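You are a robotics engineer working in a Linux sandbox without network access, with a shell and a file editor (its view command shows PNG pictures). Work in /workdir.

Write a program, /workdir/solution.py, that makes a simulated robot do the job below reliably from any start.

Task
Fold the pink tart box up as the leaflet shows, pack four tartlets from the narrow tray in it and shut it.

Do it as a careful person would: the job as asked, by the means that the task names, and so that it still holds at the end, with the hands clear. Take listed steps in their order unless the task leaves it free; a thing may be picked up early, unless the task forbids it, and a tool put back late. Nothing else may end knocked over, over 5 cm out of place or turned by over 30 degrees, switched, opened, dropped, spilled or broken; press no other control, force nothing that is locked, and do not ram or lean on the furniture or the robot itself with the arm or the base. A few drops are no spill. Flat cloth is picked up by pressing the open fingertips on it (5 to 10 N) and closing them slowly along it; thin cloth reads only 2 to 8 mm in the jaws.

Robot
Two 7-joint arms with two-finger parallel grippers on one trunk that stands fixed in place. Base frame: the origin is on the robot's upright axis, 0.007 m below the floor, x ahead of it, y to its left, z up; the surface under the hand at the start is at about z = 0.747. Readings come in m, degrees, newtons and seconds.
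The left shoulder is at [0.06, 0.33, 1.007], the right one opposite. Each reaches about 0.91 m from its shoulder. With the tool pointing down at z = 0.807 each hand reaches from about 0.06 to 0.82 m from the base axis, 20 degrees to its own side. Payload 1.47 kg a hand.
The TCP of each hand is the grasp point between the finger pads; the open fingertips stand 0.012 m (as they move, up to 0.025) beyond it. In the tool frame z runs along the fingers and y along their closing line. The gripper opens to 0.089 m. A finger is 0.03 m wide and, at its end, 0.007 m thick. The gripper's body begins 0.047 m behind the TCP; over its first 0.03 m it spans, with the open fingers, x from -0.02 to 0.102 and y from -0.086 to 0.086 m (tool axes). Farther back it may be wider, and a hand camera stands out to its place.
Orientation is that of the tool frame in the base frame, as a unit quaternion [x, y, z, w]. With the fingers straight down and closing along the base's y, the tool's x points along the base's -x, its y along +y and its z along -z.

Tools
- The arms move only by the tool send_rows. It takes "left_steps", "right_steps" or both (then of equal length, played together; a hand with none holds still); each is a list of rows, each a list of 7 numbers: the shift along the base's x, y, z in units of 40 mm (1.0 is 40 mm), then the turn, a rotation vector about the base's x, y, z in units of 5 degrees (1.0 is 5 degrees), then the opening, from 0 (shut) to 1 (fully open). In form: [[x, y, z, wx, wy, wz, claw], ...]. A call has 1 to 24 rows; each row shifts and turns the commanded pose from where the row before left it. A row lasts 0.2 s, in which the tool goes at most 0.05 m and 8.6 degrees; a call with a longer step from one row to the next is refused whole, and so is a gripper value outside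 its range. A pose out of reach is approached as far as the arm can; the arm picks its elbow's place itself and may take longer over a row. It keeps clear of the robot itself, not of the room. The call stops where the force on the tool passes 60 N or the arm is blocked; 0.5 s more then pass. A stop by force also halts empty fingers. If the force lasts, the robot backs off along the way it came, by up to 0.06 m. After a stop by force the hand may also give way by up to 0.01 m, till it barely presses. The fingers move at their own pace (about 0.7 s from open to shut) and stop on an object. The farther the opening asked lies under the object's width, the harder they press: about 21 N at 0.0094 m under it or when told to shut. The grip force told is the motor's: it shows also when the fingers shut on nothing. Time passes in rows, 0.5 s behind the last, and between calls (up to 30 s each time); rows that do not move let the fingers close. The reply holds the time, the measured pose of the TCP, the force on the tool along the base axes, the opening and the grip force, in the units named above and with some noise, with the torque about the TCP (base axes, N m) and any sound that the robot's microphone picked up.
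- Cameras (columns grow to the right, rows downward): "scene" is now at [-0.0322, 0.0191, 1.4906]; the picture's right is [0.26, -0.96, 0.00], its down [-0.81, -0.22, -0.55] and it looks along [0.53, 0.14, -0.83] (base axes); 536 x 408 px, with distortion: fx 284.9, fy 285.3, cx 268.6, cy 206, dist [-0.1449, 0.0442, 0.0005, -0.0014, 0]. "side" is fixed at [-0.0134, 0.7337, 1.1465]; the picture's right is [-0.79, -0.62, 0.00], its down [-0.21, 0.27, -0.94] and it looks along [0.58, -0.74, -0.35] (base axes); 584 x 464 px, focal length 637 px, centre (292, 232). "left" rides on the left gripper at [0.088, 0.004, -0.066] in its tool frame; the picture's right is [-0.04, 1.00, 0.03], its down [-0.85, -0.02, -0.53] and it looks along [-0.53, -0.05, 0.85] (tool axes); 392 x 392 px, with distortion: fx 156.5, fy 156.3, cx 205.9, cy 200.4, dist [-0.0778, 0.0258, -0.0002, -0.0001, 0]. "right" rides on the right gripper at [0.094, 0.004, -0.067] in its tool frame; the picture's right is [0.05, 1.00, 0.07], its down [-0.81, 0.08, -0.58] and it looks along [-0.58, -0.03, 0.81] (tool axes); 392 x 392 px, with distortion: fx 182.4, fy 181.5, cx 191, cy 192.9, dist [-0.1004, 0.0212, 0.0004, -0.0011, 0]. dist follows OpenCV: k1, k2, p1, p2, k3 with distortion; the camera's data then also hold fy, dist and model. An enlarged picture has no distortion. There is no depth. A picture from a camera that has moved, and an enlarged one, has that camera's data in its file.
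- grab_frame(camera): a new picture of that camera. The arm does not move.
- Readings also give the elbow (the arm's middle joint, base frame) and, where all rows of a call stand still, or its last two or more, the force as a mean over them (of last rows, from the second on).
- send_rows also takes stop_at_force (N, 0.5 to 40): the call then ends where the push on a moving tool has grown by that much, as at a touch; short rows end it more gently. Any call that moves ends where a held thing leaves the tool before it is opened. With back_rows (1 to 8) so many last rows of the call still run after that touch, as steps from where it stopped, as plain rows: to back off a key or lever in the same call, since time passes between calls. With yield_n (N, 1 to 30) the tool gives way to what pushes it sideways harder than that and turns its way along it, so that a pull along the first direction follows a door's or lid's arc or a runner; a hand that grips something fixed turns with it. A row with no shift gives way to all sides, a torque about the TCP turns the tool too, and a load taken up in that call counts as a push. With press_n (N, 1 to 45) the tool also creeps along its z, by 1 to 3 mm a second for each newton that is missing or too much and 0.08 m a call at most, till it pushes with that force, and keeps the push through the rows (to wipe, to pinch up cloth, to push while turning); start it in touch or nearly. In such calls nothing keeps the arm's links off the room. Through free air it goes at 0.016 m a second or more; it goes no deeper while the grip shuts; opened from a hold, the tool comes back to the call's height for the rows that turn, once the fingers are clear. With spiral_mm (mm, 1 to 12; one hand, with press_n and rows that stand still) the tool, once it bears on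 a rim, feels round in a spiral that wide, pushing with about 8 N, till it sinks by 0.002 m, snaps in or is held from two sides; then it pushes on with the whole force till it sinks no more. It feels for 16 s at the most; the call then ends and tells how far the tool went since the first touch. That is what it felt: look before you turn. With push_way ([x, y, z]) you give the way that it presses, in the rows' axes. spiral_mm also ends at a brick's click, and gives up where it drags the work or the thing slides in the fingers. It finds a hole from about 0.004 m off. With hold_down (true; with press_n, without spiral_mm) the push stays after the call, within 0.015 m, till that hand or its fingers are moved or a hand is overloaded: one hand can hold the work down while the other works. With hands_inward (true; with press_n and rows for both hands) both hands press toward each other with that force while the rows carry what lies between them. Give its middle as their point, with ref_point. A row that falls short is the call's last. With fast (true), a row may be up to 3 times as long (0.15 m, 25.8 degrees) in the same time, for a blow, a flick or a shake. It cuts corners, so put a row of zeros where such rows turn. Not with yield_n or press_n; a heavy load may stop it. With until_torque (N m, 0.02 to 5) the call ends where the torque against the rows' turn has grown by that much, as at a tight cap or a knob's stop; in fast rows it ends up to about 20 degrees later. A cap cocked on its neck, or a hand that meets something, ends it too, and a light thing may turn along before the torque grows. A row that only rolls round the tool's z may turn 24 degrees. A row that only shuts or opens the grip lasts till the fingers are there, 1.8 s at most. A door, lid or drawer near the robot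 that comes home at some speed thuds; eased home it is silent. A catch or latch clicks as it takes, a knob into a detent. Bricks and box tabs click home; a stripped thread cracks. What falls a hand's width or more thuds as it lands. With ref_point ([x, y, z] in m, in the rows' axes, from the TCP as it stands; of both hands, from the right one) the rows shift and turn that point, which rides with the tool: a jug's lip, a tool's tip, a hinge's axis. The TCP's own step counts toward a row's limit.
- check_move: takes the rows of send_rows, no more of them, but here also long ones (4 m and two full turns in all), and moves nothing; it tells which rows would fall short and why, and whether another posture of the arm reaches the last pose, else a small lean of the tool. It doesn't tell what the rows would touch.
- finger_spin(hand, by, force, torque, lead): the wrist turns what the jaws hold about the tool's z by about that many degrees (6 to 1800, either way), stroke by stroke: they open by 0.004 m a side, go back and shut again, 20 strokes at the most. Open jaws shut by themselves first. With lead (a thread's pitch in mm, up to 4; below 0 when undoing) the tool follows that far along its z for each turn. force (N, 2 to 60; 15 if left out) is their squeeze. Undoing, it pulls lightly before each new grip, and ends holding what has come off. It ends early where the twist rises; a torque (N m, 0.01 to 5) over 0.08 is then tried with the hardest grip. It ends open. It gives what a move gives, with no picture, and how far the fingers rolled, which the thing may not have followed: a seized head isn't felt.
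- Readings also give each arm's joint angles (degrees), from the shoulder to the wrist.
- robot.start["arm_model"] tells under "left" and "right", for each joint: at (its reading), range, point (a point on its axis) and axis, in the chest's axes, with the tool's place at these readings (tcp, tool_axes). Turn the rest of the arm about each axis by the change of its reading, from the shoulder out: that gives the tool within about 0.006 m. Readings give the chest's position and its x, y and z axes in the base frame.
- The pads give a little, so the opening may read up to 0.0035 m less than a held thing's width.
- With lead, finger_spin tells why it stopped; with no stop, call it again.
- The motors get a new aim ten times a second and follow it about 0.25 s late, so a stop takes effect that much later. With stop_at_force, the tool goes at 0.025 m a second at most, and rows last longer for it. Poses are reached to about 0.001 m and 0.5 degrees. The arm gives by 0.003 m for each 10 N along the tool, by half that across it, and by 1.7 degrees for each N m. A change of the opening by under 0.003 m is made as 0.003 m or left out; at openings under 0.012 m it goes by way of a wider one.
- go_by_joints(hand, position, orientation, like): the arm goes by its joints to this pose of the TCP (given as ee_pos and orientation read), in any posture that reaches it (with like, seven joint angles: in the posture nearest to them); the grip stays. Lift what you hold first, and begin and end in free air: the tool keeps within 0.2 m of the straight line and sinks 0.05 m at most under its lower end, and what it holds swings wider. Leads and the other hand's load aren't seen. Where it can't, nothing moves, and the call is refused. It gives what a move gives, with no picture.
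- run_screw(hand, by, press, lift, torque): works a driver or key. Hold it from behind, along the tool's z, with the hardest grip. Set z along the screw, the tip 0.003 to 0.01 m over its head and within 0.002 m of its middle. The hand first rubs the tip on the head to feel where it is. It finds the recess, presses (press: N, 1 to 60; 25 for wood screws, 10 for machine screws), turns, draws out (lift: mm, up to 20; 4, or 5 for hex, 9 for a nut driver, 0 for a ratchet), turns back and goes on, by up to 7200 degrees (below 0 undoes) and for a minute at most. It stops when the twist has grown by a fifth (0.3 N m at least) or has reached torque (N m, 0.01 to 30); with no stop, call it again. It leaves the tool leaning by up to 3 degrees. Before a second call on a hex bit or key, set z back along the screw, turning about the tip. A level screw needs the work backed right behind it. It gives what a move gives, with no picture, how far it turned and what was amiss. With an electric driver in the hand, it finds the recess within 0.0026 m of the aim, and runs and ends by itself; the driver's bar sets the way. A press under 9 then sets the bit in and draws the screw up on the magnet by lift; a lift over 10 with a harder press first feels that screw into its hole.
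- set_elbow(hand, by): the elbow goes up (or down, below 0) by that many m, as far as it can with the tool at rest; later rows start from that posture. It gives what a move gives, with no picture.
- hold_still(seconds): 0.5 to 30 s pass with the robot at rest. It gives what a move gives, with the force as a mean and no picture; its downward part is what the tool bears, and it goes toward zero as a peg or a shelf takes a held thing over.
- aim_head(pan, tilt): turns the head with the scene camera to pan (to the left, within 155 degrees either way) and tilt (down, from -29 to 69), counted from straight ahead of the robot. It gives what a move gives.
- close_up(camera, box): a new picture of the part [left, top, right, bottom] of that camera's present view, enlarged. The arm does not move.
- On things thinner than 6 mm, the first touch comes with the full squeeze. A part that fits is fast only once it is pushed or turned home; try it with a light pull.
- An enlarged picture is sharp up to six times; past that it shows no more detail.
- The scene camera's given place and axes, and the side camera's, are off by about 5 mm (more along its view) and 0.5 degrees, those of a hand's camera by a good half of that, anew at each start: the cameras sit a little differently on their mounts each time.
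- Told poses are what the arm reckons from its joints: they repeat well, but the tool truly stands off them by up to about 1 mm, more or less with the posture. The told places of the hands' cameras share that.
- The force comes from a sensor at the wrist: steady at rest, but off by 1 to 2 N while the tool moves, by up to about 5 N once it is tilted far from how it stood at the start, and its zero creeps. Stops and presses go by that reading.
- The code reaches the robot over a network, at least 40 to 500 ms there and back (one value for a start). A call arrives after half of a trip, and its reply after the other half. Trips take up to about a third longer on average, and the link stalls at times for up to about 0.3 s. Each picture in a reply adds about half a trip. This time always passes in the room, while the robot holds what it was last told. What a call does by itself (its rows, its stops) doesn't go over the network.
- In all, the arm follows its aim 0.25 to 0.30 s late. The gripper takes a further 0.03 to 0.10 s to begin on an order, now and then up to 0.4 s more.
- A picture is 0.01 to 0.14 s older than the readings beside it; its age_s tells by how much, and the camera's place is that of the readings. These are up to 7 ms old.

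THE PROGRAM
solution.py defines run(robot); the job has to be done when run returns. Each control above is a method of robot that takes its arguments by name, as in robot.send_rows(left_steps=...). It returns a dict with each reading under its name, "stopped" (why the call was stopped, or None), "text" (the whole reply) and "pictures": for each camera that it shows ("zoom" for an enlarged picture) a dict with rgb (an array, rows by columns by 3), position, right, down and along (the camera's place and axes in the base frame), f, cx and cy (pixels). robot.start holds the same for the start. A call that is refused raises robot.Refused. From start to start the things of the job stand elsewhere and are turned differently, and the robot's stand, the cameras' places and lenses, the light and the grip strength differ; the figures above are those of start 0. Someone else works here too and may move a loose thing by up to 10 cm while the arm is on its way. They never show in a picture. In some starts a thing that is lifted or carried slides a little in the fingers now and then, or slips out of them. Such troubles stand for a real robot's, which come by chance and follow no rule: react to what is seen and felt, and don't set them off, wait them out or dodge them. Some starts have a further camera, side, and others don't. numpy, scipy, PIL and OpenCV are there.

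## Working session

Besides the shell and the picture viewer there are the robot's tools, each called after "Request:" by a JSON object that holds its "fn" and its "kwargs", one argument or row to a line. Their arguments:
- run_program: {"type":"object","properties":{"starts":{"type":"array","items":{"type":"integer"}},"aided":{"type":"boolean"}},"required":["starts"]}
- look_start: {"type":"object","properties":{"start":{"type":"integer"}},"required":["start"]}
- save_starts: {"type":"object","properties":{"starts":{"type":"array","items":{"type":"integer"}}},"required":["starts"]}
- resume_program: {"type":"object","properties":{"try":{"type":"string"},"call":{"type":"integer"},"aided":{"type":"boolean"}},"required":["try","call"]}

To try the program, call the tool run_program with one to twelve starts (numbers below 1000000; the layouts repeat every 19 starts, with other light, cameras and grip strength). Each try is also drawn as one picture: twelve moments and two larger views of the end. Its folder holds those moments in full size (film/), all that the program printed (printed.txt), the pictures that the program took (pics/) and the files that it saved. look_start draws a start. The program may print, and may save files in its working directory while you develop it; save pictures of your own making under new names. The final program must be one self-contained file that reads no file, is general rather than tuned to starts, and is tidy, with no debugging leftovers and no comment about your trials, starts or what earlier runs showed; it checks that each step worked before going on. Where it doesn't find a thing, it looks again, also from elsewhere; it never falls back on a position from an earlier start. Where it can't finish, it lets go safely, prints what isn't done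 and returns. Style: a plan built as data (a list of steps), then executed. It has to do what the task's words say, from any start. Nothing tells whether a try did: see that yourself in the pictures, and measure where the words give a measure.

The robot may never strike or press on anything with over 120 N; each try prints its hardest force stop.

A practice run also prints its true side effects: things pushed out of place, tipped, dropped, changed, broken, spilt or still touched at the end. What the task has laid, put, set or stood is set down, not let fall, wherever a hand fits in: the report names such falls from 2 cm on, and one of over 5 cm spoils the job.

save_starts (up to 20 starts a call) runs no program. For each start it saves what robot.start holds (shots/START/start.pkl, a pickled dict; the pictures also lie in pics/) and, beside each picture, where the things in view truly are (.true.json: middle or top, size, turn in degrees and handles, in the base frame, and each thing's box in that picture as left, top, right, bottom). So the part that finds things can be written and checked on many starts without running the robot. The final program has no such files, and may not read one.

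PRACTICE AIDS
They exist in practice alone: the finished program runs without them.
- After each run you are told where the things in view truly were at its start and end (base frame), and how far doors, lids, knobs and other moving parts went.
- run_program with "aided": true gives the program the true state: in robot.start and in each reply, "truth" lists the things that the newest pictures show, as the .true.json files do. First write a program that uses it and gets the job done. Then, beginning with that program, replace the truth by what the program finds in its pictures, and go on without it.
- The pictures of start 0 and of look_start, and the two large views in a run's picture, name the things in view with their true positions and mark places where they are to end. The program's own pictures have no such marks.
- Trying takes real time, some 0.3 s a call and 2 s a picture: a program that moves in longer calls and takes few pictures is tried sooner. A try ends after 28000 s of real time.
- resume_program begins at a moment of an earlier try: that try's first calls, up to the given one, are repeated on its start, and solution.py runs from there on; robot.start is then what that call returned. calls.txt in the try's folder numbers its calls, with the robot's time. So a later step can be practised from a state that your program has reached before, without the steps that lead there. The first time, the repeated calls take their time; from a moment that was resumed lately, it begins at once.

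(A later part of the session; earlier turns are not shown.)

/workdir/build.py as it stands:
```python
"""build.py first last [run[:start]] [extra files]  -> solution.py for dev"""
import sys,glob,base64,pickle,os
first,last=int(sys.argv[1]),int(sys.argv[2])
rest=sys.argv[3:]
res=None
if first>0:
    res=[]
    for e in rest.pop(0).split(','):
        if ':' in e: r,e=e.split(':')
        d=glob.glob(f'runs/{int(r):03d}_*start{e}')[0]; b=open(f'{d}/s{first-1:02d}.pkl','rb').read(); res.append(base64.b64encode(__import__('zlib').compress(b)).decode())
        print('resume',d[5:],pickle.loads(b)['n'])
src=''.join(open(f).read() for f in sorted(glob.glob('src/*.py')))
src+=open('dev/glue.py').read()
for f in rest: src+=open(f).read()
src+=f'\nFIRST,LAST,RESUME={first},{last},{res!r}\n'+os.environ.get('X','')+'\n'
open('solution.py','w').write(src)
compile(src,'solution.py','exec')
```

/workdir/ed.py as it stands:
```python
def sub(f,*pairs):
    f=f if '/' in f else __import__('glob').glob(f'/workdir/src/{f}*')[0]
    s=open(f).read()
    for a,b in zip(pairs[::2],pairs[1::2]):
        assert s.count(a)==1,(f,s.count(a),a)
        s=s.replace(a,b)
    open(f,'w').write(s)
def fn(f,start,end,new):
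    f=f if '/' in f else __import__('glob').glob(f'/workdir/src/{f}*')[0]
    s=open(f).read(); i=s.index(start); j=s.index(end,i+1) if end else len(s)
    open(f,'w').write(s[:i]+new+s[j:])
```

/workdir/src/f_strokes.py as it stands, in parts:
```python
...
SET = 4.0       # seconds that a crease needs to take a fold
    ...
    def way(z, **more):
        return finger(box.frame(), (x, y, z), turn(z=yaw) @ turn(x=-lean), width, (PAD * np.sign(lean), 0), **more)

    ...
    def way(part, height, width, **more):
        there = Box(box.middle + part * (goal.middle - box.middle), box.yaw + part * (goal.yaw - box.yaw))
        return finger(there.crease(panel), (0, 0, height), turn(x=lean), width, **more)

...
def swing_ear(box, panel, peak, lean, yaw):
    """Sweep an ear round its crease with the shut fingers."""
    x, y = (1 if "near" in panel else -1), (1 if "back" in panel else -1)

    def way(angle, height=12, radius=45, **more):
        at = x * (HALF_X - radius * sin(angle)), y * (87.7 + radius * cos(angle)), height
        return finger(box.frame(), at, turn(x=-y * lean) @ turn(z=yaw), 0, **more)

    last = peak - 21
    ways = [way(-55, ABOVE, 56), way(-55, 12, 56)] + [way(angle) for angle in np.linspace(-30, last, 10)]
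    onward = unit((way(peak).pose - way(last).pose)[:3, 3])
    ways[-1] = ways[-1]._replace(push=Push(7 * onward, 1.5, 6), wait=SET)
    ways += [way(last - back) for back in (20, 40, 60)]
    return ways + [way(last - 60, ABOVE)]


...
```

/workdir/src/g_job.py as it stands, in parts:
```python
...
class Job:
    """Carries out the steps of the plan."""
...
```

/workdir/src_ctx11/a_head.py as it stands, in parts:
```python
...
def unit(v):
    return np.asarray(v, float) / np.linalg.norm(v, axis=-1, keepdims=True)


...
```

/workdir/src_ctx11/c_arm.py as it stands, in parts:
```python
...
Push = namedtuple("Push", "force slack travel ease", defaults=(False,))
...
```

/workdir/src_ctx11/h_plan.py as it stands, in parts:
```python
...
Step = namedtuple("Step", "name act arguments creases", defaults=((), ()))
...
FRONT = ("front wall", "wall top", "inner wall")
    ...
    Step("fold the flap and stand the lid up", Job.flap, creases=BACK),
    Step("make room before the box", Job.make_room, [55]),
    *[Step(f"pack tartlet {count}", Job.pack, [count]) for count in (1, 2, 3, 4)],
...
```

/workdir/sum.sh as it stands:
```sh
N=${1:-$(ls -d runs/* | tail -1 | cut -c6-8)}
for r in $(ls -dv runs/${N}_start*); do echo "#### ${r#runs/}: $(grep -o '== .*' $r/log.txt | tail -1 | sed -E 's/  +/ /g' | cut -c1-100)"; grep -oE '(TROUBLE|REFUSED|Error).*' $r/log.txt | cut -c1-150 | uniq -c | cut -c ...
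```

Request:
{"fn": "run_program", "kwargs": {
  "starts": [204,202],
  "aided": true
}}

```text
start 204: the program ran to its end; ended at 479 s after 348 calls; force stops 0; side effects: party box is still touched; picture: runs/103_start204/film.png
truly, at the start (base frame, m): pink tart box middle [0.508, -0.249, 0.749], turned -175.0 degrees; tartlet middle [0.574, 0.067, 0.763], turned -80.0 degrees; pink tart box inside top [0.508, -0.251, 0.75], turned -175.0 degrees; tartlet middle [0.754, 0.022, 0.763], turned -7.0 degrees; tartlet middle [0.474, 0.08, 0.763], turned 70.0 degrees; tartlet middle [0.647, 0.027, 0.763], turned 102.0 degrees; pump barrel middle [0.45, 0.177, 0.774], turned -131.0 degrees; seal ring middle [0.384, 0.182, 0.752], turned -128.0 degrees; plunger spring middle [0.547, 0.191, 0.761], turned -79.0 degrees; pink tart box right side middle [0.395, -0.259, 0.749], turned to -0.0 degrees (shut 90.0, open 0.0); plunger knob middle [0.51, 0.318, 0.762], turned 88.0 degrees; drip tray middle [0.405, 0.318, 0.757], turned -90.0 degrees; pink tart box right front ear middle [0.385, -0.143, 0.749], turned to -0.0 degrees (shut 90.0, open 0.0); pump plunger middle [0.629, 0.26, 0.809], turned -100.0 degrees; pink tart box right back ear middle [0.405, -0.374, 0.749], turned to 0.0 degrees (shut 90.0, open 0.0); pink tart box front wall middle [0.498, -0.133, 0.749], turned to -0.0 degrees (shut 90.0, open 0.0)
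truly, at the end (base frame, m): pink tart box middle [0.466, -0.272, 0.749], turned -179.0 degrees; tartlet middle [0.574, 0.067, 0.763], turned -80.0 degrees; pink tart box inside top [0.466, -0.274, 0.75], turned -179.0 degrees; tartlet middle [0.754, 0.022, 0.763], turned -7.0 degrees; tartlet middle [0.474, 0.08, 0.763], turned 70.0 degrees; tartlet middle [0.647, 0.027, 0.763], turned 102.0 degrees; pink tart box left front ear middle [0.526, -0.185, 0.781], turned to 92.6 degrees (shut 90.0, open 0.0); pink tart box right back ear middle [0.406, -0.359, 0.78], turned to 93.8 degrees (shut 90.0, open 0.0); pink tart box right side middle [0.376, -0.274, 0.776], turned to 81.5 degrees (shut 90.0, open 0.0); pink tart box left back ear middle [0.531, -0.359, 0.781], turned to 88.5 degrees (shut 90.0, open 0.0); pink tart box back wall middle [0.469, -0.389, 0.749], turned to 0.0 degrees (shut 90.0, open 0.0); pink tart box left side middle [0.557, -0.27, 0.776], turned to 79.6 degrees (shut 90.0, open 0.0); pink tart box front wall middle [0.463, -0.156, 0.749], turned to -0.0 degrees (shut 90.0, open 0.0); pink tart box right front ear middle [0.403, -0.189, 0.78], turned to 94.6 degrees (shut 90.0, open 0.0); pink tart box wall top middle [0.463, -0.126, 0.75], turned to 0.3 degrees (shut 90.0, open 0.0); pink tart box inner wall middle [0.462, -0.097, 0.75], turned to 0.6 degrees (shut 90.0, open 0.0)
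truly, parts that move: pink tart box right side turns from 90 (shut) to 0 (open) degrees: -0 at the start, -0 to 150 on the way, 81.5 at the end; pink tart box right front ear turns from 90 (shut) to 0 (open) degrees: -0 at the start, -27.7 to 161.8 on the way, 94.6 at the end; pink tart box right back ear turns from 90 (shut) to 0 (open) degrees: 0 at the start, -27.7 to 160.9 on the way, 93.8 at the end; pink tart box front wall turns from 90 (shut) to 0 (open) degrees: -0 at the start, -0 to 3.4 on the way, -0 at the end; pink tart box inner wall turns from 90 (shut) to 0 (open) degrees: -0 at the start, -0 to 0.6 on the way, 0.6 at the end; pink tart box wall top turns from 90 (shut) to 0 (open) degrees: -0 at the start, -0 to 0.8 on the way, 0.3 at the end; pink tart box left side turns from 90 (shut) to 0 (open) degrees: -0 at the start, -0 to 149.7 on the way, 79.6 at the end; pink tart box back wall turns from 90 (shut) to 0 (open) degrees: -0 at the start, -3.9 to 0.3 on the way, 0 at the end

start 202: the program ran to its end; ended at 482 s after 403 calls; force stops 0; side effects: party box is still touched; picture: runs/103_start202/film.png
truly, at the start (base frame, m): pink tart box middle [0.527, -0.195, 0.74], turned -175.0 degrees; tartlet middle [0.478, 0.125, 0.755], turned -68.0 degrees; pink tart box inside top [0.527, -0.197, 0.741], turned -175.0 degrees; tartlet middle [0.616, 0.15, 0.755], turned 0.0 degrees; tartlet middle [0.533, 0.156, 0.755], turned -179.0 degrees; tartlet middle [0.711, 0.155, 0.755], turned -173.0 degrees; pump barrel middle [0.498, 0.242, 0.765], turned -75.0 degrees; plunger spring middle [0.502, 0.312, 0.752], turned -118.0 degrees; seal ring middle [0.371, 0.29, 0.743], turned -56.0 degrees; plunger knob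 middle [0.542, 0.374, 0.752], turned 111.0 degrees; drip tray middle [0.42, 0.389, 0.748], turned -83.0 degrees; narrow tray middle [0.583, 0.162, 0.743], turned -82.0 degrees; pump plunger middle [0.637, 0.369, 0.799], turned -89.0 degrees; pink tart box right side middle [0.414, -0.205, 0.74], turned to -0.0 degrees (shut 90.0, open 0.0); pink tart box right front ear middle [0.405, -0.089, 0.74], turned to -0.0 degrees (shut 90.0, open 0.0); pump nozzle middle [0.636, 0.424, 0.768], turned -89.0 degrees
truly, at the end (base frame, m): pink tart box middle [0.505, -0.175, 0.74], turned -178.0 degrees; tartlet middle [0.478, 0.125, 0.755], turned -68.0 degrees; pink tart box inside top [0.505, -0.176, 0.741], turned -178.0 degrees; tartlet middle [0.616, 0.15, 0.755], turned 0.0 degrees; tartlet middle [0.533, 0.156, 0.755], turned -179.0 degrees; tartlet middle [0.711, 0.155, 0.755], turned -173.0 degrees; pink tart box left front ear middle [0.563, -0.087, 0.771], turned to 92.6 degrees (shut 90.0, open 0.0); pink tart box right back ear middle [0.447, -0.262, 0.77], turned to 93.7 degrees (shut 90.0, open 0.0); pink tart box right side middle [0.415, -0.178, 0.767], turned to 82.5 degrees (shut 90.0, open 0.0); pink tart box left back ear middle [0.569, -0.259, 0.771], turned to 91.7 degrees (shut 90.0, open 0.0); pink tart box back wall middle [0.509, -0.291, 0.74], turned to 0.0 degrees (shut 90.0, open 0.0); pink tart box left side middle [0.594, -0.172, 0.767], turned to 82.2 degrees (shut 90.0, open 0.0); pink tart box front wall middle [0.501, -0.058, 0.74], turned to -0.0 degrees (shut 90.0, open 0.0); pink tart box right front ear middle [0.442, -0.091, 0.771], turned to 92.6 degrees (shut 90.0, open 0.0); pink tart box wall top middle [0.5, -0.029, 0.74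], turned to 0.0 degrees (shut 90.0, open 0.0); pink tart box inner wall middle [0.499, 0.0, 0.74], turned to -0.0 degrees (shut 90.0, open 0.0)
truly, parts that move: pink tart box right side turns from 90 (shut) to 0 (open) degrees: -0 at the start, -0 to 150.3 on the way, 82.5 at the end; pink tart box right front ear turns from 90 (shut) to 0 (open) degrees: -0 at the start, -28 to 158.9 on the way, 92.6 at the end; pink tart box inner wall turns from 90 (shut) to 0 (open) degrees: -0 at the start, -0 to -0 on the way, -0 at the end; pink tart box front wall turns from 90 (shut) to 0 (open) degrees: -0 at the start, -0 to -0 on the way, -0 at the end; pink tart box right back ear turns from 90 (shut) to 0 (open) degrees: 0 at the start, -27.9 to 160.5 on the way, 93.7 at the end; pink tart box wall top turns from 90 (shut) to 0 (open) degrees: -0 at the start, -0 to -0 on the way, 0 at the end; pink tart box back wall turns from 90 (shut) to 0 (open) degrees: -0 at the start, -0.2 to -0 on the way, 0 at the end; pink tart box right lid wing turns from 90 (shut) to 0 (open) degrees: 0 at the start, 0 to 0 on the way, 0 at the end
```

```bash
cd /workdir && bash sum.sh 103; grep -E '[0-9]+ [lr] \[' runs/103_start204/log.txt | grep -E 'e=1[3-6][0-9]' | sed -E 's/  +/ /g; s/\[ /[/g; s/\[[0-9. -]+\] 18[0-9.]+//' | cut -c1-120; grep -A16 -m1 TROUBLE runs/103_start202/log.txt | sed -E 's/  +/ /g; s/\[ /[/g' | cut -c1-120
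```

```text
#### 103_start202: == 7 turn in the far front ear True t=481 real=653 call=403 [ 504.4 -174.9 740.3] 181.6 ns=85 fs=85 
 1 TROUBLE peel the near side: the left hand does not feel the card
#### 103_start204: == 7 turn in the far front ear True t=478 real=696 call=348 [ 465.7 -272.8 750.2] 181.3 ns=85 fs=85 
 2 TROUBLE raise the near side: the hands do not both fit at the box
 243 r [44. 71. 12.] w0 [-0.1 0.4 0.4]  ns=86 fs=88 nfe=-9 nbe=130 ffe=-11 fbe=-12 iw=1
 244 r [51. 60. 12.] w0 [-0.7 0.1 0.3]  ns=83 fs=88 nfe=-9 nbe=150 ffe=-11 fbe=-12 iw=1
 245 r [54. 56. 12.] w0 [-0.5 0.1 0.3]  ns=82 fs=88 nfe=-9 nbe=156 ffe=-11 fbe=-12 iw=1
 246 r [57. 54. 12.] w0 [-0.5 0.3 0.2]  ns=82 fs=88 nfe=-9 nbe=161 ffe=-11 fbe=-12 iw=1
(0.7,0.4)160.8 248 r [50. 68. 12.] w0 [-0.4 0. 0.2]  ns=82 fs=88 nfe=-9 nbe=140 ffe=-11 fbe=-11 iw=1
 271 r [-51. 59. 13.] w0 [0.3 0.3 -0.1]  ns=82 fs=84 nfe=-9 nbe=94 ffe=-11 fbe=142 iw=1
 272 r [-54. 57. 13.] w0 [0.2 0.2 0. ]  ns=82 fs=81 nfe=-9 nbe=94 ffe=-11 fbe=147 iw=1
 273 r [-57. 54. 13.] w0 [0.2 0.2 0. ]  ns=82 fs=81 nfe=-9 nbe=94 ffe=-11 fbe=152 iw=1
(0.2,-0.1)151.9 275 r [-49. 68. 12.] w0 [0.2 0.2 0.4]  ns=82 fs=79 nfe=-9 nbe=94 ffe=-11 fbe=132 iw=1
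 309 l [44. -71. 12.] w0 [-0.2 -0.2 0. ]  ns=88 fs=79 nfe=132 nbe=94 ffe=-11 fbe=88 iw=1
 310 l [51. -59. 12.] w0 [-0.1 -0.3 0.1]  ns=85 fs=79 nfe=151 nbe=94 ffe=-11 fbe=88 iw=1
 311 l [54. -57. 12.] w0 [-0.3 0.2 -0.1]  ns=83 fs=79 nfe=157 nbe=94 ffe=-11 fbe=88 iw=1
 312 l [57. -54. 12.] w0 [-0.4 0.4 0.1]  ns=83 fs=79 nfe=162 nbe=94 ffe=-11 fbe=88 iw=1
(0.2,0.4)161.7 314 l [50. -68. 12.] w0 [-0.1 -0.3 -0.1]  ns=82 fs=79 nfe=141 nbe=94 ffe=-11 fbe=88 iw=1
 337 l [-51. -59. 13.] w0 [0.5 0.2 0.5]  ns=82 fs=83 nfe=95 nbe=94 ffe=149 fbe=88 iw=1
 338 l [-54. -57. 13.] w0 [0.6 0.1 0.4]  ns=82 fs=80 nfe=95 nbe=94 ffe=154 fbe=88 iw=1
 339 l [-57. -54. 13.] w0 [0.5 -0.2 0.5]  ns=82 fs=80 nfe=95 nbe=94 ffe=158 fbe=88 iw=1
(0.3,0.7)158.7 341 l [-49. -67. 13.] w0 [0.3 0.2 0.6]  ns=82 fs=80 nfe=95 nbe=94 ffe=138 fbe=88 iw=1
(0.1,-0.2)0.0 TROUBLE peel the near side: the left hand does not feel the card
 look 102 0.98 [-0.5 0.6 0.3 -0.1] ns=-1/0
 108 r [119. 40. 90.] w57 [-0.3 -0.2 -0.1] [527.1 -195.3 740. ] 184.9 
 109 r [100. 40. 15.] w57 [-0. -0.3 0.5] [527.1 -195.3 740. ] 184.9 
 110 r [100. 40. 7.] w57 [0.7 -0.2 4.5] [527.1 -195.3 740. ] 184.9 
(0.7,4.5)-0.0 111 r [101. 40. 10.] w57 [-0.3 -0.2 -0.1] [527.1 -195.3 740. ] 184.9 
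 112 r [118. 40. 10.] w57 [-0.1 0. 0. ] [527.1 -195.3 740. ] 184.9 
 113 r [119. 40. 6.] w57 [-0.1 -0.1 0. ] [527.1 -195.3 740. ] 184.9 
 114 r [110. 40. 6.] w57 [0.3 -0. 0.2] [528.2 -195.2 740. ] 184.9 
 115 r [106. 40. 5.] w57 [1.9 -0.6 2.5] [532.4 -195.1 740. ] 184.6 
 116 r [90. 40. 5.] w57 [0.4 0.3 1.5] [549. -195.2 740. ] 183.9 
 117 r [113. 40. 90.] w57 [-0.3 0.1 -0.1] [549.6 -195.1 740. ] 183.8 

pairs 2.4 left peel(0,-1,9) pin(20,-56,0,89,90) [-8. 43. 30. 79. -15. 82. 20.] [54. 34. 1. 94. 3. 38. -35.] gap 34.0
(1.0,31.9)0.0 134 l [118. 15. 90.] w56 [-0.2 0.2 -0.1] [549.5 -195. 740. ] 183.8 
 135 l [99. 15. 15.] w56 [-0.3 0.1 -0.1] [549.5 -195. 740. ] 183.8 
 136 l [100. 15. 7.] w56 [-0.9 0.4 2.5] [549.5 -195. 740. ] 183.8 
```

```bash
cd /workdir && python3 - <<'E'
from ed import *
sub('f_str','''    onward = unit((way(peak).pose - way(last).pose)[:3, 3])
    ways[-1] = ways[-1]._replace(push=Push(7 * onward, 1.5, 6), wait=SET)
''','''    # The back wall would wedge under an ear that sticks out at all.
    ways[-1] = ways[-1]._replace(wait=2.5 * SET if "back" in panel else SET)
''','last = peak - 21\n','last = peak - 21 + lean / 9\n')
sub('h_plan','''    Step("make room before the box"''','''    Step("see that the inner wall is still locked", Job.inner_wall, creases=FRONT),
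    Step("make room before the box"''')
E
python3 build.py 0 21
```

```text
(no output)
```

Request:
{"fn": "run_program", "kwargs": {
  "starts": [204,201,206,52,136,137],
  "aided": true
}}

```text
start 204: the program ran to its end; ended at 1205 s after 750 calls; force stops 0; side effects: none; picture: runs/104_start204/film.png
truly, at the start (base frame, m): pink tart box middle [0.508, -0.249, 0.749], turned -175.0 degrees; tartlet middle [0.574, 0.067, 0.763], turned -80.0 degrees; pink tart box inside top [0.508, -0.251, 0.75], turned -175.0 degrees; tartlet middle [0.754, 0.022, 0.763], turned -7.0 degrees; tartlet middle [0.474, 0.08, 0.763], turned 70.0 degrees; tartlet middle [0.647, 0.027, 0.763], turned 102.0 degrees; pump barrel middle [0.45, 0.177, 0.774], turned -131.0 degrees; seal ring middle [0.384, 0.182, 0.752], turned -128.0 degrees; plunger spring middle [0.547, 0.191, 0.761], turned -79.0 degrees; pink tart box right side middle [0.395, -0.259, 0.749], turned to -0.0 degrees (shut 90.0, open 0.0); plunger knob middle [0.51, 0.318, 0.762], turned 88.0 degrees; drip tray middle [0.405, 0.318, 0.757], turned -90.0 degrees; pink tart box right front ear middle [0.385, -0.143, 0.749], turned to -0.0 degrees (shut 90.0, open 0.0); pump plunger middle [0.629, 0.26, 0.809], turned -100.0 degrees; pink tart box right back ear middle [0.405, -0.374, 0.749], turned to 0.0 degrees (shut 90.0, open 0.0); pink tart box front wall middle [0.498, -0.133, 0.749], turned to -0.0 degrees (shut 90.0, open 0.0)
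truly, at the end (base frame, m): pink tart box middle [0.493, -0.136, 0.749], turned 175.0 degrees; tartlet middle [0.524, -0.174, 0.761], turned 12.0 degrees; pink tart box inside top [0.493, -0.137, 0.75], turned 175.0 degrees; tartlet middle [0.532, -0.102, 0.761], turned 170.0 degrees; tartlet middle [0.453, -0.167, 0.761], turned -152.0 degrees; tartlet middle [0.461, -0.095, 0.761], turned 50.0 degrees; pink tart box lid middle [0.492, -0.14, 0.802], turned to 91.4 degrees (shut 90.0, open 0.0); pink tart box back wall middle [0.484, -0.225, 0.777], turned to 89.4 degrees (shut 90.0, open 0.0); pink tart box right back ear middle [0.427, -0.217, 0.777], turned to 90.9 degrees (shut 90.0, open 0.0); pink tart box left back ear middle [0.542, -0.228, 0.777], turned to 89.6 degrees (shut 90.0, open 0.0); pink tart box right lid wing middle [0.411, -0.129, 0.781], turned to 91.7 degrees (shut 90.0, open 0.0); pink tart box left lid wing middle [0.575, -0.144, 0.781], turned to 91.2 degrees (shut 90.0, open 0.0); pink tart box right side middle [0.407, -0.128, 0.777], turned to 89.3 degrees (shut 90.0, open 0.0); pink tart box left side middle [0.579, -0.144, 0.777], turned to 89.3 degrees (shut 90.0, open 0.0); pink tart box wall top middle [0.501, -0.049, 0.804], turned to 89.1 degrees (shut 90.0, open 0.0); pink tart box front wall middle [0.501, -0.046, 0.777], turned to 89.5 degrees (shut 90.0, open 0.0)
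truly, parts that move: pink tart box right side turns from 90 (shut) to 0 (open) degrees: -0 at the start, -0 to 150 on the way, 89.3 at the end; pink tart box right front ear turns from 90 (shut) to 0 (open) degrees: -0 at the start, -27.7 to 151.5 on the way, 89.6 at the end; pink tart box right back ear turns from 90 (shut) to 0 (open) degrees: 0 at the start, -27.7 to 154.1 on the way, 90.9 at the end; pink tart box front wall turns from 90 (shut) to 0 (open) degrees: -0 at the start, -0.1 to 90.4 on the way, 89.5 at the end; pink tart box inner wall turns from 90 (shut) to 0 (open) degrees: -0 at the start, -0.1 to 125.9 on the way, 90.1 at the end; pink tart box wall top turns from 90 (shut) to 0 (open) degrees: -0 at the start, -2.8 to 90.5 on the way, 89.1 at the end; pink tart box left side turns from 90 (shut) to 0 (open) degrees: -0 at the start, -0 to 149.7 on the way, 89.3 at the end; pink tart box back wall turns from 90 (shut) to 0 (open) degrees: -0 at the start, -3.9 to 90.5 on the way, 89.4 at the end

start 201: the program ran to its end; ended at 1112 s after 747 calls; force stops 0; side effects: none; picture: runs/104_start201/film.png
truly, at the start (base frame, m): pink tart box middle [0.546, -0.11, 0.74], turned 162.0 degrees; tartlet middle [0.605, 0.213, 0.755], turned -137.0 degrees; pink tart box inside top [0.545, -0.111, 0.741], turned 162.0 degrees; tartlet middle [0.498, 0.227, 0.755], turned 152.0 degrees; tartlet middle [0.422, 0.225, 0.755], turned 169.0 degrees; tartlet middle [0.68, 0.172, 0.755], turned -52.0 degrees; pink tart box right side middle [0.438, -0.075, 0.74], turned to -0.0 degrees (shut 90.0, open 0.0); pink tart box right back ear middle [0.402, -0.185, 0.74], turned to 0.0 degrees (shut 90.0, open 0.0); pump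 barrel middle [0.482, 0.323, 0.765], turned -42.0 degrees; pink tart box back wall middle [0.509, -0.221, 0.74], turned to -0.0 degrees (shut 90.0, open 0.0); plunger knob middle [0.508, 0.386, 0.753], turned 118.0 degrees; seal ring middle [0.36, 0.336, 0.743], turned -58.0 degrees; pink tart box right front ear middle [0.474, 0.036, 0.74], turned to -0.0 degrees (shut 90.0, open 0.0); pink tart box right lid wing middle [0.374, -0.3, 0.74], turned to 0.0 degrees (shut 90.0, open 0.0); plunger spring middle [0.573, 0.327, 0.752], turned -119.0 degrees; pink tart box front wall middle [0.582, 0.001, 0.74], turned to -0.0 degrees (shut 90.0, open 0.0)
truly, at the end (base frame, m): pink tart box middle [0.479, -0.039, 0.74], turned -178.0 degrees; tartlet middle [0.515, -0.072, 0.753], turned -26.0 degrees; pink tart box inside top [0.479, -0.041, 0.741], turned -178.0 degrees; tartlet middle [0.513, -0.001, 0.753], turned 179.0 degrees; tartlet middle [0.445, -0.073, 0.753], turned 169.0 degrees; tartlet middle [0.442, -0.005, 0.753], turned 116.0 degrees; pink tart box lid middle [0.479, -0.045, 0.791], turned to 94.2 degrees (shut 90.0, open 0.0); pink tart box back wall middle [0.482, -0.13, 0.767], turned to 87.9 degrees (shut 90.0, open 0.0); pink tart box right back ear middle [0.424, -0.129, 0.767], turned to 89.5 degrees (shut 90.0, open 0.0); pink tart box left back ear middle [0.539, -0.125, 0.767], turned to 89.5 degrees (shut 90.0, open 0.0); pink tart box right lid wing middle [0.397, -0.044, 0.769], turned to 91.1 degrees (shut 90.0, open 0.0); pink tart box left lid wing middle [0.561, -0.039, 0.769], turned to 92.0 degrees (shut 90.0, open 0.0); pink tart box right side middle [0.393, -0.042, 0.767], turned to 89.6 degrees (shut 90.0, open 0.0); pink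 tart box left side middle [0.565, -0.037, 0.767], turned to 89.5 degrees (shut 90.0, open 0.0); pink tart box wall top middle [0.476, 0.048, 0.794], turned to 88.4 degrees (shut 90.0, open 0.0); pink tart box front wall middle [0.476, 0.05, 0.767], turned to 89.5 degrees (shut 90.0, open 0.0)
truly, parts that move: pink tart box right side turns from 90 (shut) to 0 (open) degrees: -0 at the start, -0 to 150.5 on the way, 89.6 at the end; pink tart box right back ear turns from 90 (shut) to 0 (open) degrees: 0 at the start, -28.9 to 150.7 on the way, 89.5 at the end; pink tart box back wall turns from 90 (shut) to 0 (open) degrees: -0 at the start, -0.6 to 90.4 on the way, 87.9 at the end; pink tart box right front ear turns from 90 (shut) to 0 (open) degrees: -0 at the start, -29 to 150.5 on the way, 89.6 at the end; pink tart box right lid wing turns from 90 (shut) to 0 (open) degrees: 0 at the start, 0 to 162.6 on the way, 91.1 at the end; pink tart box front wall turns from 90 (shut) to 0 (open) degrees: -0 at the start, -0 to 90.5 on the way, 89.5 at the end; pink tart box lid turns from 90 (shut) to 0 (open) degrees: 0 at the start, -1.6 to 94.2 on the way, 94.2 at the end; pink tart box inner wall turns from 90 (shut) to 0 (open) degrees: -0 at the start, -0 to 126.8 on the way, 90.8 at the end

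start 206: the program ran to its end; ended at 1196 s after 733 calls; force stops 0; side effects: none; picture: runs/104_start206/film.png
truly, at the start (base frame, m): pink tart box middle [0.408, -0.065, 0.747], turned 168.0 degrees; tartlet middle [0.452, 0.212, 0.762], turned 70.0 degrees; pink tart box inside top [0.408, -0.066, 0.748], turned 168.0 degrees; tartlet middle [0.551, 0.243, 0.762], turned 173.0 degrees; tartlet middle [0.315, 0.229, 0.762], turned -106.0 degrees; tartlet middle [0.4, 0.241, 0.762], turned -166.0 degrees; pink tart box left side middle [0.519, -0.088, 0.747], turned to -0.0 degrees (shut 90.0, open 0.0); pink tart box left front ear middle [0.543, 0.026, 0.747], turned to -0.0 degrees (shut 90.0, open 0.0); pink tart box front wall middle [0.432, 0.05, 0.747], turned to -0.0 degrees (shut 90.0, open 0.0); pink tart box wall top middle [0.438, 0.078, 0.747], turned to -0.0 degrees (shut 90.0, open 0.0); pink tart box inner wall middle [0.444, 0.107, 0.747], turned to -0.0 degrees (shut 90.0, open 0.0); tart box leaflet middle [0.769, 0.015, 0.879], turned -93.0 degrees; pump plunger middle [0.451, 0.413, 0.803], turned -99.0 degrees; pink tart box left back ear middle [0.495, -0.201, 0.747], turned to 0.0 degrees (shut 90.0, open 0.0); pump barrel middle [0.371, 0.337, 0.77], turned -112.0 degrees; plunger spring middle [0.423, 0.331, 0.758], turned -31.0 degrees
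truly, at the end (base frame, m): pink tart box middle [0.482, -0.036, 0.747], turned -177.0 degrees; tartlet middle [0.517, -0.067, 0.76], turned -139.0 degrees; pink tart box inside top [0.482, -0.037, 0.748], turned -177.0 degrees; tartlet middle [0.514, 0.003, 0.76], turned 148.0 degrees; tartlet middle [0.447, -0.07, 0.76], turned -168.0 degrees; tartlet middle [0.443, -0.001, 0.76], turned -58.0 degrees; pink tart box lid middle [0.482, -0.041, 0.798], turned to 93.8 degrees (shut 90.0, open 0.0); pink tart box back wall middle [0.486, -0.126, 0.774], turned to 88.1 degrees (shut 90.0, open 0.0); pink tart box right back ear middle [0.429, -0.125, 0.774], turned to 90.7 degrees (shut 90.0, open 0.0); pink tart box left back ear middle [0.543, -0.12, 0.774], turned to 89.5 degrees (shut 90.0, open 0.0); pink tart box right lid wing middle [0.401, -0.042, 0.777], turned to 92.3 degrees (shut 90.0, open 0.0); pink tart box left lid wing middle [0.564, -0.034, 0.777], turned to 92.7 degrees (shut 90.0, open 0.0); pink tart box right side middle [0.396, -0.039, 0.774], turned to 89.5 degrees (shut 90.0, open 0.0); pink tart box left side middle [0.568, -0.032, 0.774], turned to 89.5 degrees (shut 90.0, open 0.0); pink tart box wall top middle [0.478, 0.052, 0.801], turned to 88.4 degrees (shut 90.0, open 0.0); pink tart box front wall middle [0.478, 0.054, 0.774], turned to 89.5 degrees (shut 90.0, open 0.0)
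truly, parts that move: pink tart box left side turns from 90 (shut) to 0 (open) degrees: -0 at the start, -0 to 149.9 on the way, 89.5 at the end; pink tart box left front ear turns from 90 (shut) to 0 (open) degrees: -0 at the start, -27.7 to 148.6 on the way, 89.6 at the end; pink tart box front wall turns from 90 (shut) to 0 (open) degrees: -0 at the start, -0 to 90.6 on the way, 89.5 at the end; pink tart box wall top turns from 90 (shut) to 0 (open) degrees: -0 at the start, -2.3 to 90 on the way, 88.4 at the end; pink tart box inner wall turns from 90 (shut) to 0 (open) degrees: -0 at the start, -0 to 129.1 on the way, 90.8 at the end; pink tart box left back ear turns from 90 (shut) to 0 (open) degrees: 0 at the start, -27.7 to 150.5 on the way, 89.5 at the end; pink tart box right front ear turns from 90 (shut) to 0 (open) degrees: -0 at the start, -32.8 to 153.8 on the way, 89.6 at the end; pink tart box back wall turns from 90 (shut) to 0 (open) degrees: -0 at the start, -0.6 to 90.5 on the way, 88.1 at the end

start 52: the program ran to its end; ended at 1054 s after 717 calls; force stops 0; side effects: none; picture: runs/104_start52/film.png
truly, at the start (base frame, m): pink tart box middle [0.508, -0.249, 0.749], turned -175.0 degrees; tartlet middle [0.574, 0.067, 0.763], turned -80.0 degrees; pink tart box inside top [0.508, -0.251, 0.75], turned -175.0 degrees; tartlet middle [0.754, 0.022, 0.763], turned -7.0 degrees; tartlet middle [0.474, 0.08, 0.763], turned 70.0 degrees; tartlet middle [0.647, 0.027, 0.763], turned 102.0 degrees; pump plunger middle [0.629, 0.26, 0.809], turned -100.0 degrees; tart box leaflet middle [0.753, -0.296, 0.881], turned -83.0 degrees; pump nozzle middle [0.638, 0.315, 0.777], turned -100.0 degrees; pump parts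 holder middle [0.634, 0.288, 0.76], turned -100.0 degrees; pink tart box left side middle [0.62, -0.24, 0.749], turned to -0.0 degrees (shut 90.0, open 0.0); plunger spring middle [0.547, 0.191, 0.761], turned -79.0 degrees; plunger knob middle [0.51, 0.318, 0.762], turned 88.0 degrees; pink tart box left back ear middle [0.63, -0.355, 0.749], turned to 0.0 degrees (shut 90.0, open 0.0); pink tart box left front ear middle [0.61, -0.124, 0.749], turned to -0.0 degrees (shut 90.0, open 0.0); pump barrel middle [0.45, 0.177, 0.774], turned -131.0 degrees
truly, at the end (base frame, m): pink tart box middle [0.493, -0.23, 0.749], turned -178.0 degrees; tartlet middle [0.53, -0.264, 0.761], turned 20.0 degrees; pink tart box inside top [0.493, -0.231, 0.75], turned -178.0 degrees; tartlet middle [0.526, -0.195, 0.761], turned 178.0 degrees; tartlet middle [0.458, -0.266, 0.761], turned -144.0 degrees; pink tart box lid middle [0.493, -0.235, 0.801], turned to 93.2 degrees (shut 90.0, open 0.0); pink tart box back wall middle [0.497, -0.32, 0.777], turned to 88.6 degrees (shut 90.0, open 0.0); pink tart box right back ear middle [0.44, -0.319, 0.777], turned to 90.5 degrees (shut 90.0, open 0.0); pink tart box left back ear middle [0.554, -0.315, 0.777], turned to 89.5 degrees (shut 90.0, open 0.0); pink tart box right lid wing middle [0.411, -0.235, 0.779], turned to 91.4 degrees (shut 90.0, open 0.0); pink tart box left lid wing middle [0.575, -0.228, 0.779], turned to 92.0 degrees (shut 90.0, open 0.0); pink tart box right side middle [0.407, -0.234, 0.777], turned to 89.5 degrees (shut 90.0, open 0.0); pink tart box left side middle [0.579, -0.226, 0.777], turned to 89.4 degrees (shut 90.0, open 0.0); pink tart box wall top middle [0.49, -0.143, 0.804], turned to 88.8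 degrees (shut 90.0, open 0.0); pink tart box front wall middle [0.49, -0.14, 0.777], turned to 89.5 degrees (shut 90.0, open 0.0); pink tart box inner wall middle [0.49, -0.145, 0.777], turned to 90.4 degrees (shut 90.0, open 0.0)
truly, parts that move: pink tart box left side turns from 90 (shut) to 0 (open) degrees: -0 at the start, -0 to 148.9 on the way, 89.4 at the end; pink tart box left back ear turns from 90 (shut) to 0 (open) degrees: 0 at the start, -27.1 to 146.6 on the way, 89.5 at the end; pink tart box left front ear turns from 90 (shut) to 0 (open) degrees: -0 at the start, -27.2 to 150.6 on the way, 89.6 at the end; pink tart box back wall turns from 90 (shut) to 0 (open) degrees: -0 at the start, -3.9 to 90.5 on the way, 88.6 at the end; pink tart box front wall turns from 90 (shut) to 0 (open) degrees: -0 at the start, -0 to 90.6 on the way, 89.5 at the end; pink tart box right front ear turns from 90 (shut) to 0 (open) degrees: -0 at the start, -29.8 to 150 on the way, 89.6 at the end; pink tart box right side turns from 90 (shut) to 0 (open) degrees: -0 at the start, -0 to 150.7 on the way, 89.5 at the end; pink tart box wall top turns from 90 (shut) to 0 (open) degrees: -0 at the start, -2.6 to 90.4 on the way, 88.8 at the end

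start 136: the program ran to its end; ended at 1191 s after 758 calls; force stops 0; side effects: none; picture: runs/104_start136/film.png
truly, at the start (base frame, m): pink tart box middle [0.45, -0.176, 0.737], turned 158.0 degrees; tartlet middle [0.648, 0.056, 0.751], turned -130.0 degrees; pink tart box inside top [0.449, -0.177, 0.738], turned 158.0 degrees; tartlet middle [0.401, 0.098, 0.751], turned 19.0 degrees; tartlet middle [0.553, 0.078, 0.751], turned 49.0 degrees; tartlet middle [0.467, 0.099, 0.751], turned 12.0 degrees; tart box leaflet middle [0.714, -0.249, 0.868], turned -94.0 degrees; pink tart box left side middle [0.554, -0.218, 0.737], turned to -0.0 degrees (shut 90.0, open 0.0); pink tart box left back ear middle [0.51, -0.326, 0.737], turned to 0.0 degrees (shut 90.0, open 0.0); pump barrel middle [0.399, 0.244, 0.762], turned -97.0 degrees; pink tart box left front ear middle [0.598, -0.11, 0.737], turned to -0.0 degrees (shut 90.0, open 0.0); plunger spring middle [0.476, 0.223, 0.749], turned -88.0 degrees; pump plunger middle [0.544, 0.263, 0.796], turned -84.0 degrees; plunger knob middle [0.465, 0.282, 0.749], turned 96.0 degrees; seal ring middle [0.334, 0.201, 0.74], turned -91.0 degrees; pink tart box back wall middle [0.406, -0.284, 0.737], turned to -0.0 degrees (shut 90.0, open 0.0)
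truly, at the end (base frame, m): pink tart box middle [0.456, -0.153, 0.737], turned -177.0 degrees; tartlet middle [0.49, -0.182, 0.749], turned -43.0 degrees; pink tart box inside top [0.456, -0.154, 0.738], turned -177.0 degrees; tartlet middle [0.488, -0.114, 0.749], turned 127.0 degrees; tartlet middle [0.421, -0.185, 0.749], turned 70.0 degrees; tartlet middle [0.417, -0.115, 0.749], turned -13.0 degrees; pink tart box lid middle [0.456, -0.158, 0.789], turned to 93.5 degrees (shut 90.0, open 0.0); pink tart box back wall middle [0.46, -0.243, 0.764], turned to 87.9 degrees (shut 90.0, open 0.0); pink tart box right back ear middle [0.402, -0.243, 0.764], turned to 90.0 degrees (shut 90.0, open 0.0); pink tart box left back ear middle [0.517, -0.238, 0.764], turned to 89.8 degrees (shut 90.0, open 0.0); pink tart box right lid wing middle [0.374, -0.159, 0.767], turned to 91.9 degrees (shut 90.0, open 0.0); pink tart box left lid wing middle [0.537, -0.152, 0.767], turned to 91.9 degrees (shut 90.0, open 0.0); pink tart box right side middle [0.37, -0.157, 0.764], turned to 90.0 degrees (shut 90.0, open 0.0); pink tart box left side middle [0.542, -0.149, 0.764], turned to 90.0 degrees (shut 90.0, open 0.0); pink tart box wall top middle [0.452, -0.065, 0.791], turned to 94.5 degrees (shut 90.0, open 0.0); pink tart box front wall middle [0.452, -0.063, 0.764], turned to 89.5 degrees (shut 90.0, open 0.0)
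truly, parts that move: pink tart box left side turns from 90 (shut) to 0 (open) degrees: -0 at the start, -0 to 150.1 on the way, 90 at the end; pink tart box left back ear turns from 90 (shut) to 0 (open) degrees: 0 at the start, -27.7 to 151.4 on the way, 89.8 at the end; pink tart box left front ear turns from 90 (shut) to 0 (open) degrees: -0 at the start, -27.7 to 148.6 on the way, 89.6 at the end; pink tart box back wall turns from 90 (shut) to 0 (open) degrees: -0 at the start, -3.7 to 90.5 on the way, 87.9 at the end; pink tart box right front ear turns from 90 (shut) to 0 (open) degrees: -0 at the start, -29.8 to 151.6 on the way, 89.6 at the end; pink tart box right side turns from 90 (shut) to 0 (open) degrees: -0 at the start, -0 to 150.7 on the way, 90 at the end; pink tart box right back ear turns from 90 (shut) to 0 (open) degrees: 0 at the start, -29.7 to 155.7 on the way, 90 at the end; pink tart box front wall turns from 90 (shut) to 0 (open) degrees: -0 at the start, -0 to 90.6 on the way, 89.5 at the end

start 137: the program ran to its end; ended at 812 s after 498 calls; force stops 3, the hardest at 60 N; side effects: none; picture: runs/104_start137/film.png
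truly, at the start (base frame, m): pink tart box middle [0.421, -0.1, 0.746], turned -173.0 degrees; tartlet middle [0.612, 0.142, 0.761], turned -129.0 degrees; pink tart box inside top [0.421, -0.101, 0.747], turned -173.0 degrees; tartlet middle [0.455, 0.144, 0.761], turned 172.0 degrees; tartlet middle [0.525, 0.17, 0.761], turned 168.0 degrees; tartlet middle [0.365, 0.179, 0.761], turned -55.0 degrees; pink tart box left side middle [0.533, -0.086, 0.746], turned to -0.0 degrees (shut 90.0, open 0.0); pink tart box back wall middle [0.435, -0.216, 0.746], turned to -0.0 degrees (shut 90.0, open 0.0); pink tart box front wall middle [0.407, 0.016, 0.746], turned to -0.0 degrees (shut 90.0, open 0.0); pink tart box left back ear middle [0.547, -0.201, 0.746], turned to 0.0 degrees (shut 90.0, open 0.0); pink tart box right side middle [0.309, -0.114, 0.746], turned to -0.0 degrees (shut 90.0, open 0.0); pink tart box left front ear middle [0.519, 0.029, 0.746], turned to -0.0 degrees (shut 90.0, open 0.0); pink tart box wall top middle [0.403, 0.045, 0.746], turned to -0.0 degrees (shut 90.0, open 0.0); pump barrel middle [0.439, 0.273, 0.771], turned -106.0 degrees; pink tart box right back ear middle [0.323, -0.229, 0.746], turned to 0.0 degrees (shut 90.0, open 0.0); pink tart box inner wall middle [0.399, 0.074, 0.746], turned to -0.0 degrees (shut 90.0, open 0.0)
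truly, at the end (base frame, m): pink tart box middle [0.433, -0.059, 0.746], turned 180.0 degrees; tartlet middle [0.612, 0.142, 0.761], turned -129.0 degrees; pink tart box inside top [0.433, -0.061, 0.747], turned 180.0 degrees; tartlet middle [0.455, 0.144, 0.761], turned 172.0 degrees; tartlet middle [0.525, 0.17, 0.761], turned 168.0 degrees; tartlet middle [0.365, 0.179, 0.761], turned -55.0 degrees; pink tart box wall top middle [0.433, 0.028, 0.8], turned to 91.4 degrees (shut 90.0, open 0.0); pink tart box left front ear middle [0.49, 0.028, 0.773], turned to 89.6 degrees (shut 90.0, open 0.0); pink tart box right front ear middle [0.376, 0.028, 0.773], turned to 89.6 degrees (shut 90.0, open 0.0); pink tart box inner wall middle [0.433, 0.025, 0.774], turned to 87.9 degrees (shut 90.0, open 0.0); pink tart box front wall middle [0.433, 0.03, 0.774], turned to 89.5 degrees (shut 90.0, open 0.0); pink tart box right side middle [0.347, -0.059, 0.774], turned to 89.9 degrees (shut 90.0, open 0.0); pink tart box left side middle [0.519, -0.06, 0.774], turned to 89.9 degrees (shut 90.0, open 0.0); narrow tray middle [0.504, 0.162, 0.749], turned 84.0 degrees; pink tart box right back ear middle [0.375, -0.146, 0.773], turned to 90.4 degrees (shut 90.0, open 0.0); pink tart box left back ear middle [0.489, -0.148, 0.773], turned to 88.9 degrees (shut 90.0, open 0.0)
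truly, parts that move: pink tart box left side turns from 90 (shut) to 0 (open) degrees: -0 at the start, -0 to 149.9 on the way, 89.9 at the end; pink tart box back wall turns from 90 (shut) to 0 (open) degrees: -0 at the start, -1.2 to 3.5 on the way, 0 at the end; pink tart box front wall turns from 90 (shut) to 0 (open) degrees: -0 at the start, -0 to 90.4 on the way, 89.5 at the end; pink tart box left back ear turns from 90 (shut) to 0 (open) degrees: 0 at the start, -27.7 to 150.7 on the way, 88.9 at the end; pink tart box right side turns from 90 (shut) to 0 (open) degrees: -0 at the start, -0 to 150.9 on the way, 89.9 at the end; pink tart box left front ear turns from 90 (shut) to 0 (open) degrees: -0 at the start, -27.7 to 149.3 on the way, 89.6 at the end; pink tart box wall top turns from 90 (shut) to 0 (open) degrees: -0 at the start, -0 to 98 on the way, 91.4 at the end; pink tart box right back ear turns from 90 (shut) to 0 (open) degrees: 0 at the start, -31 to 152.9 on the way, 90.4 at the end
```

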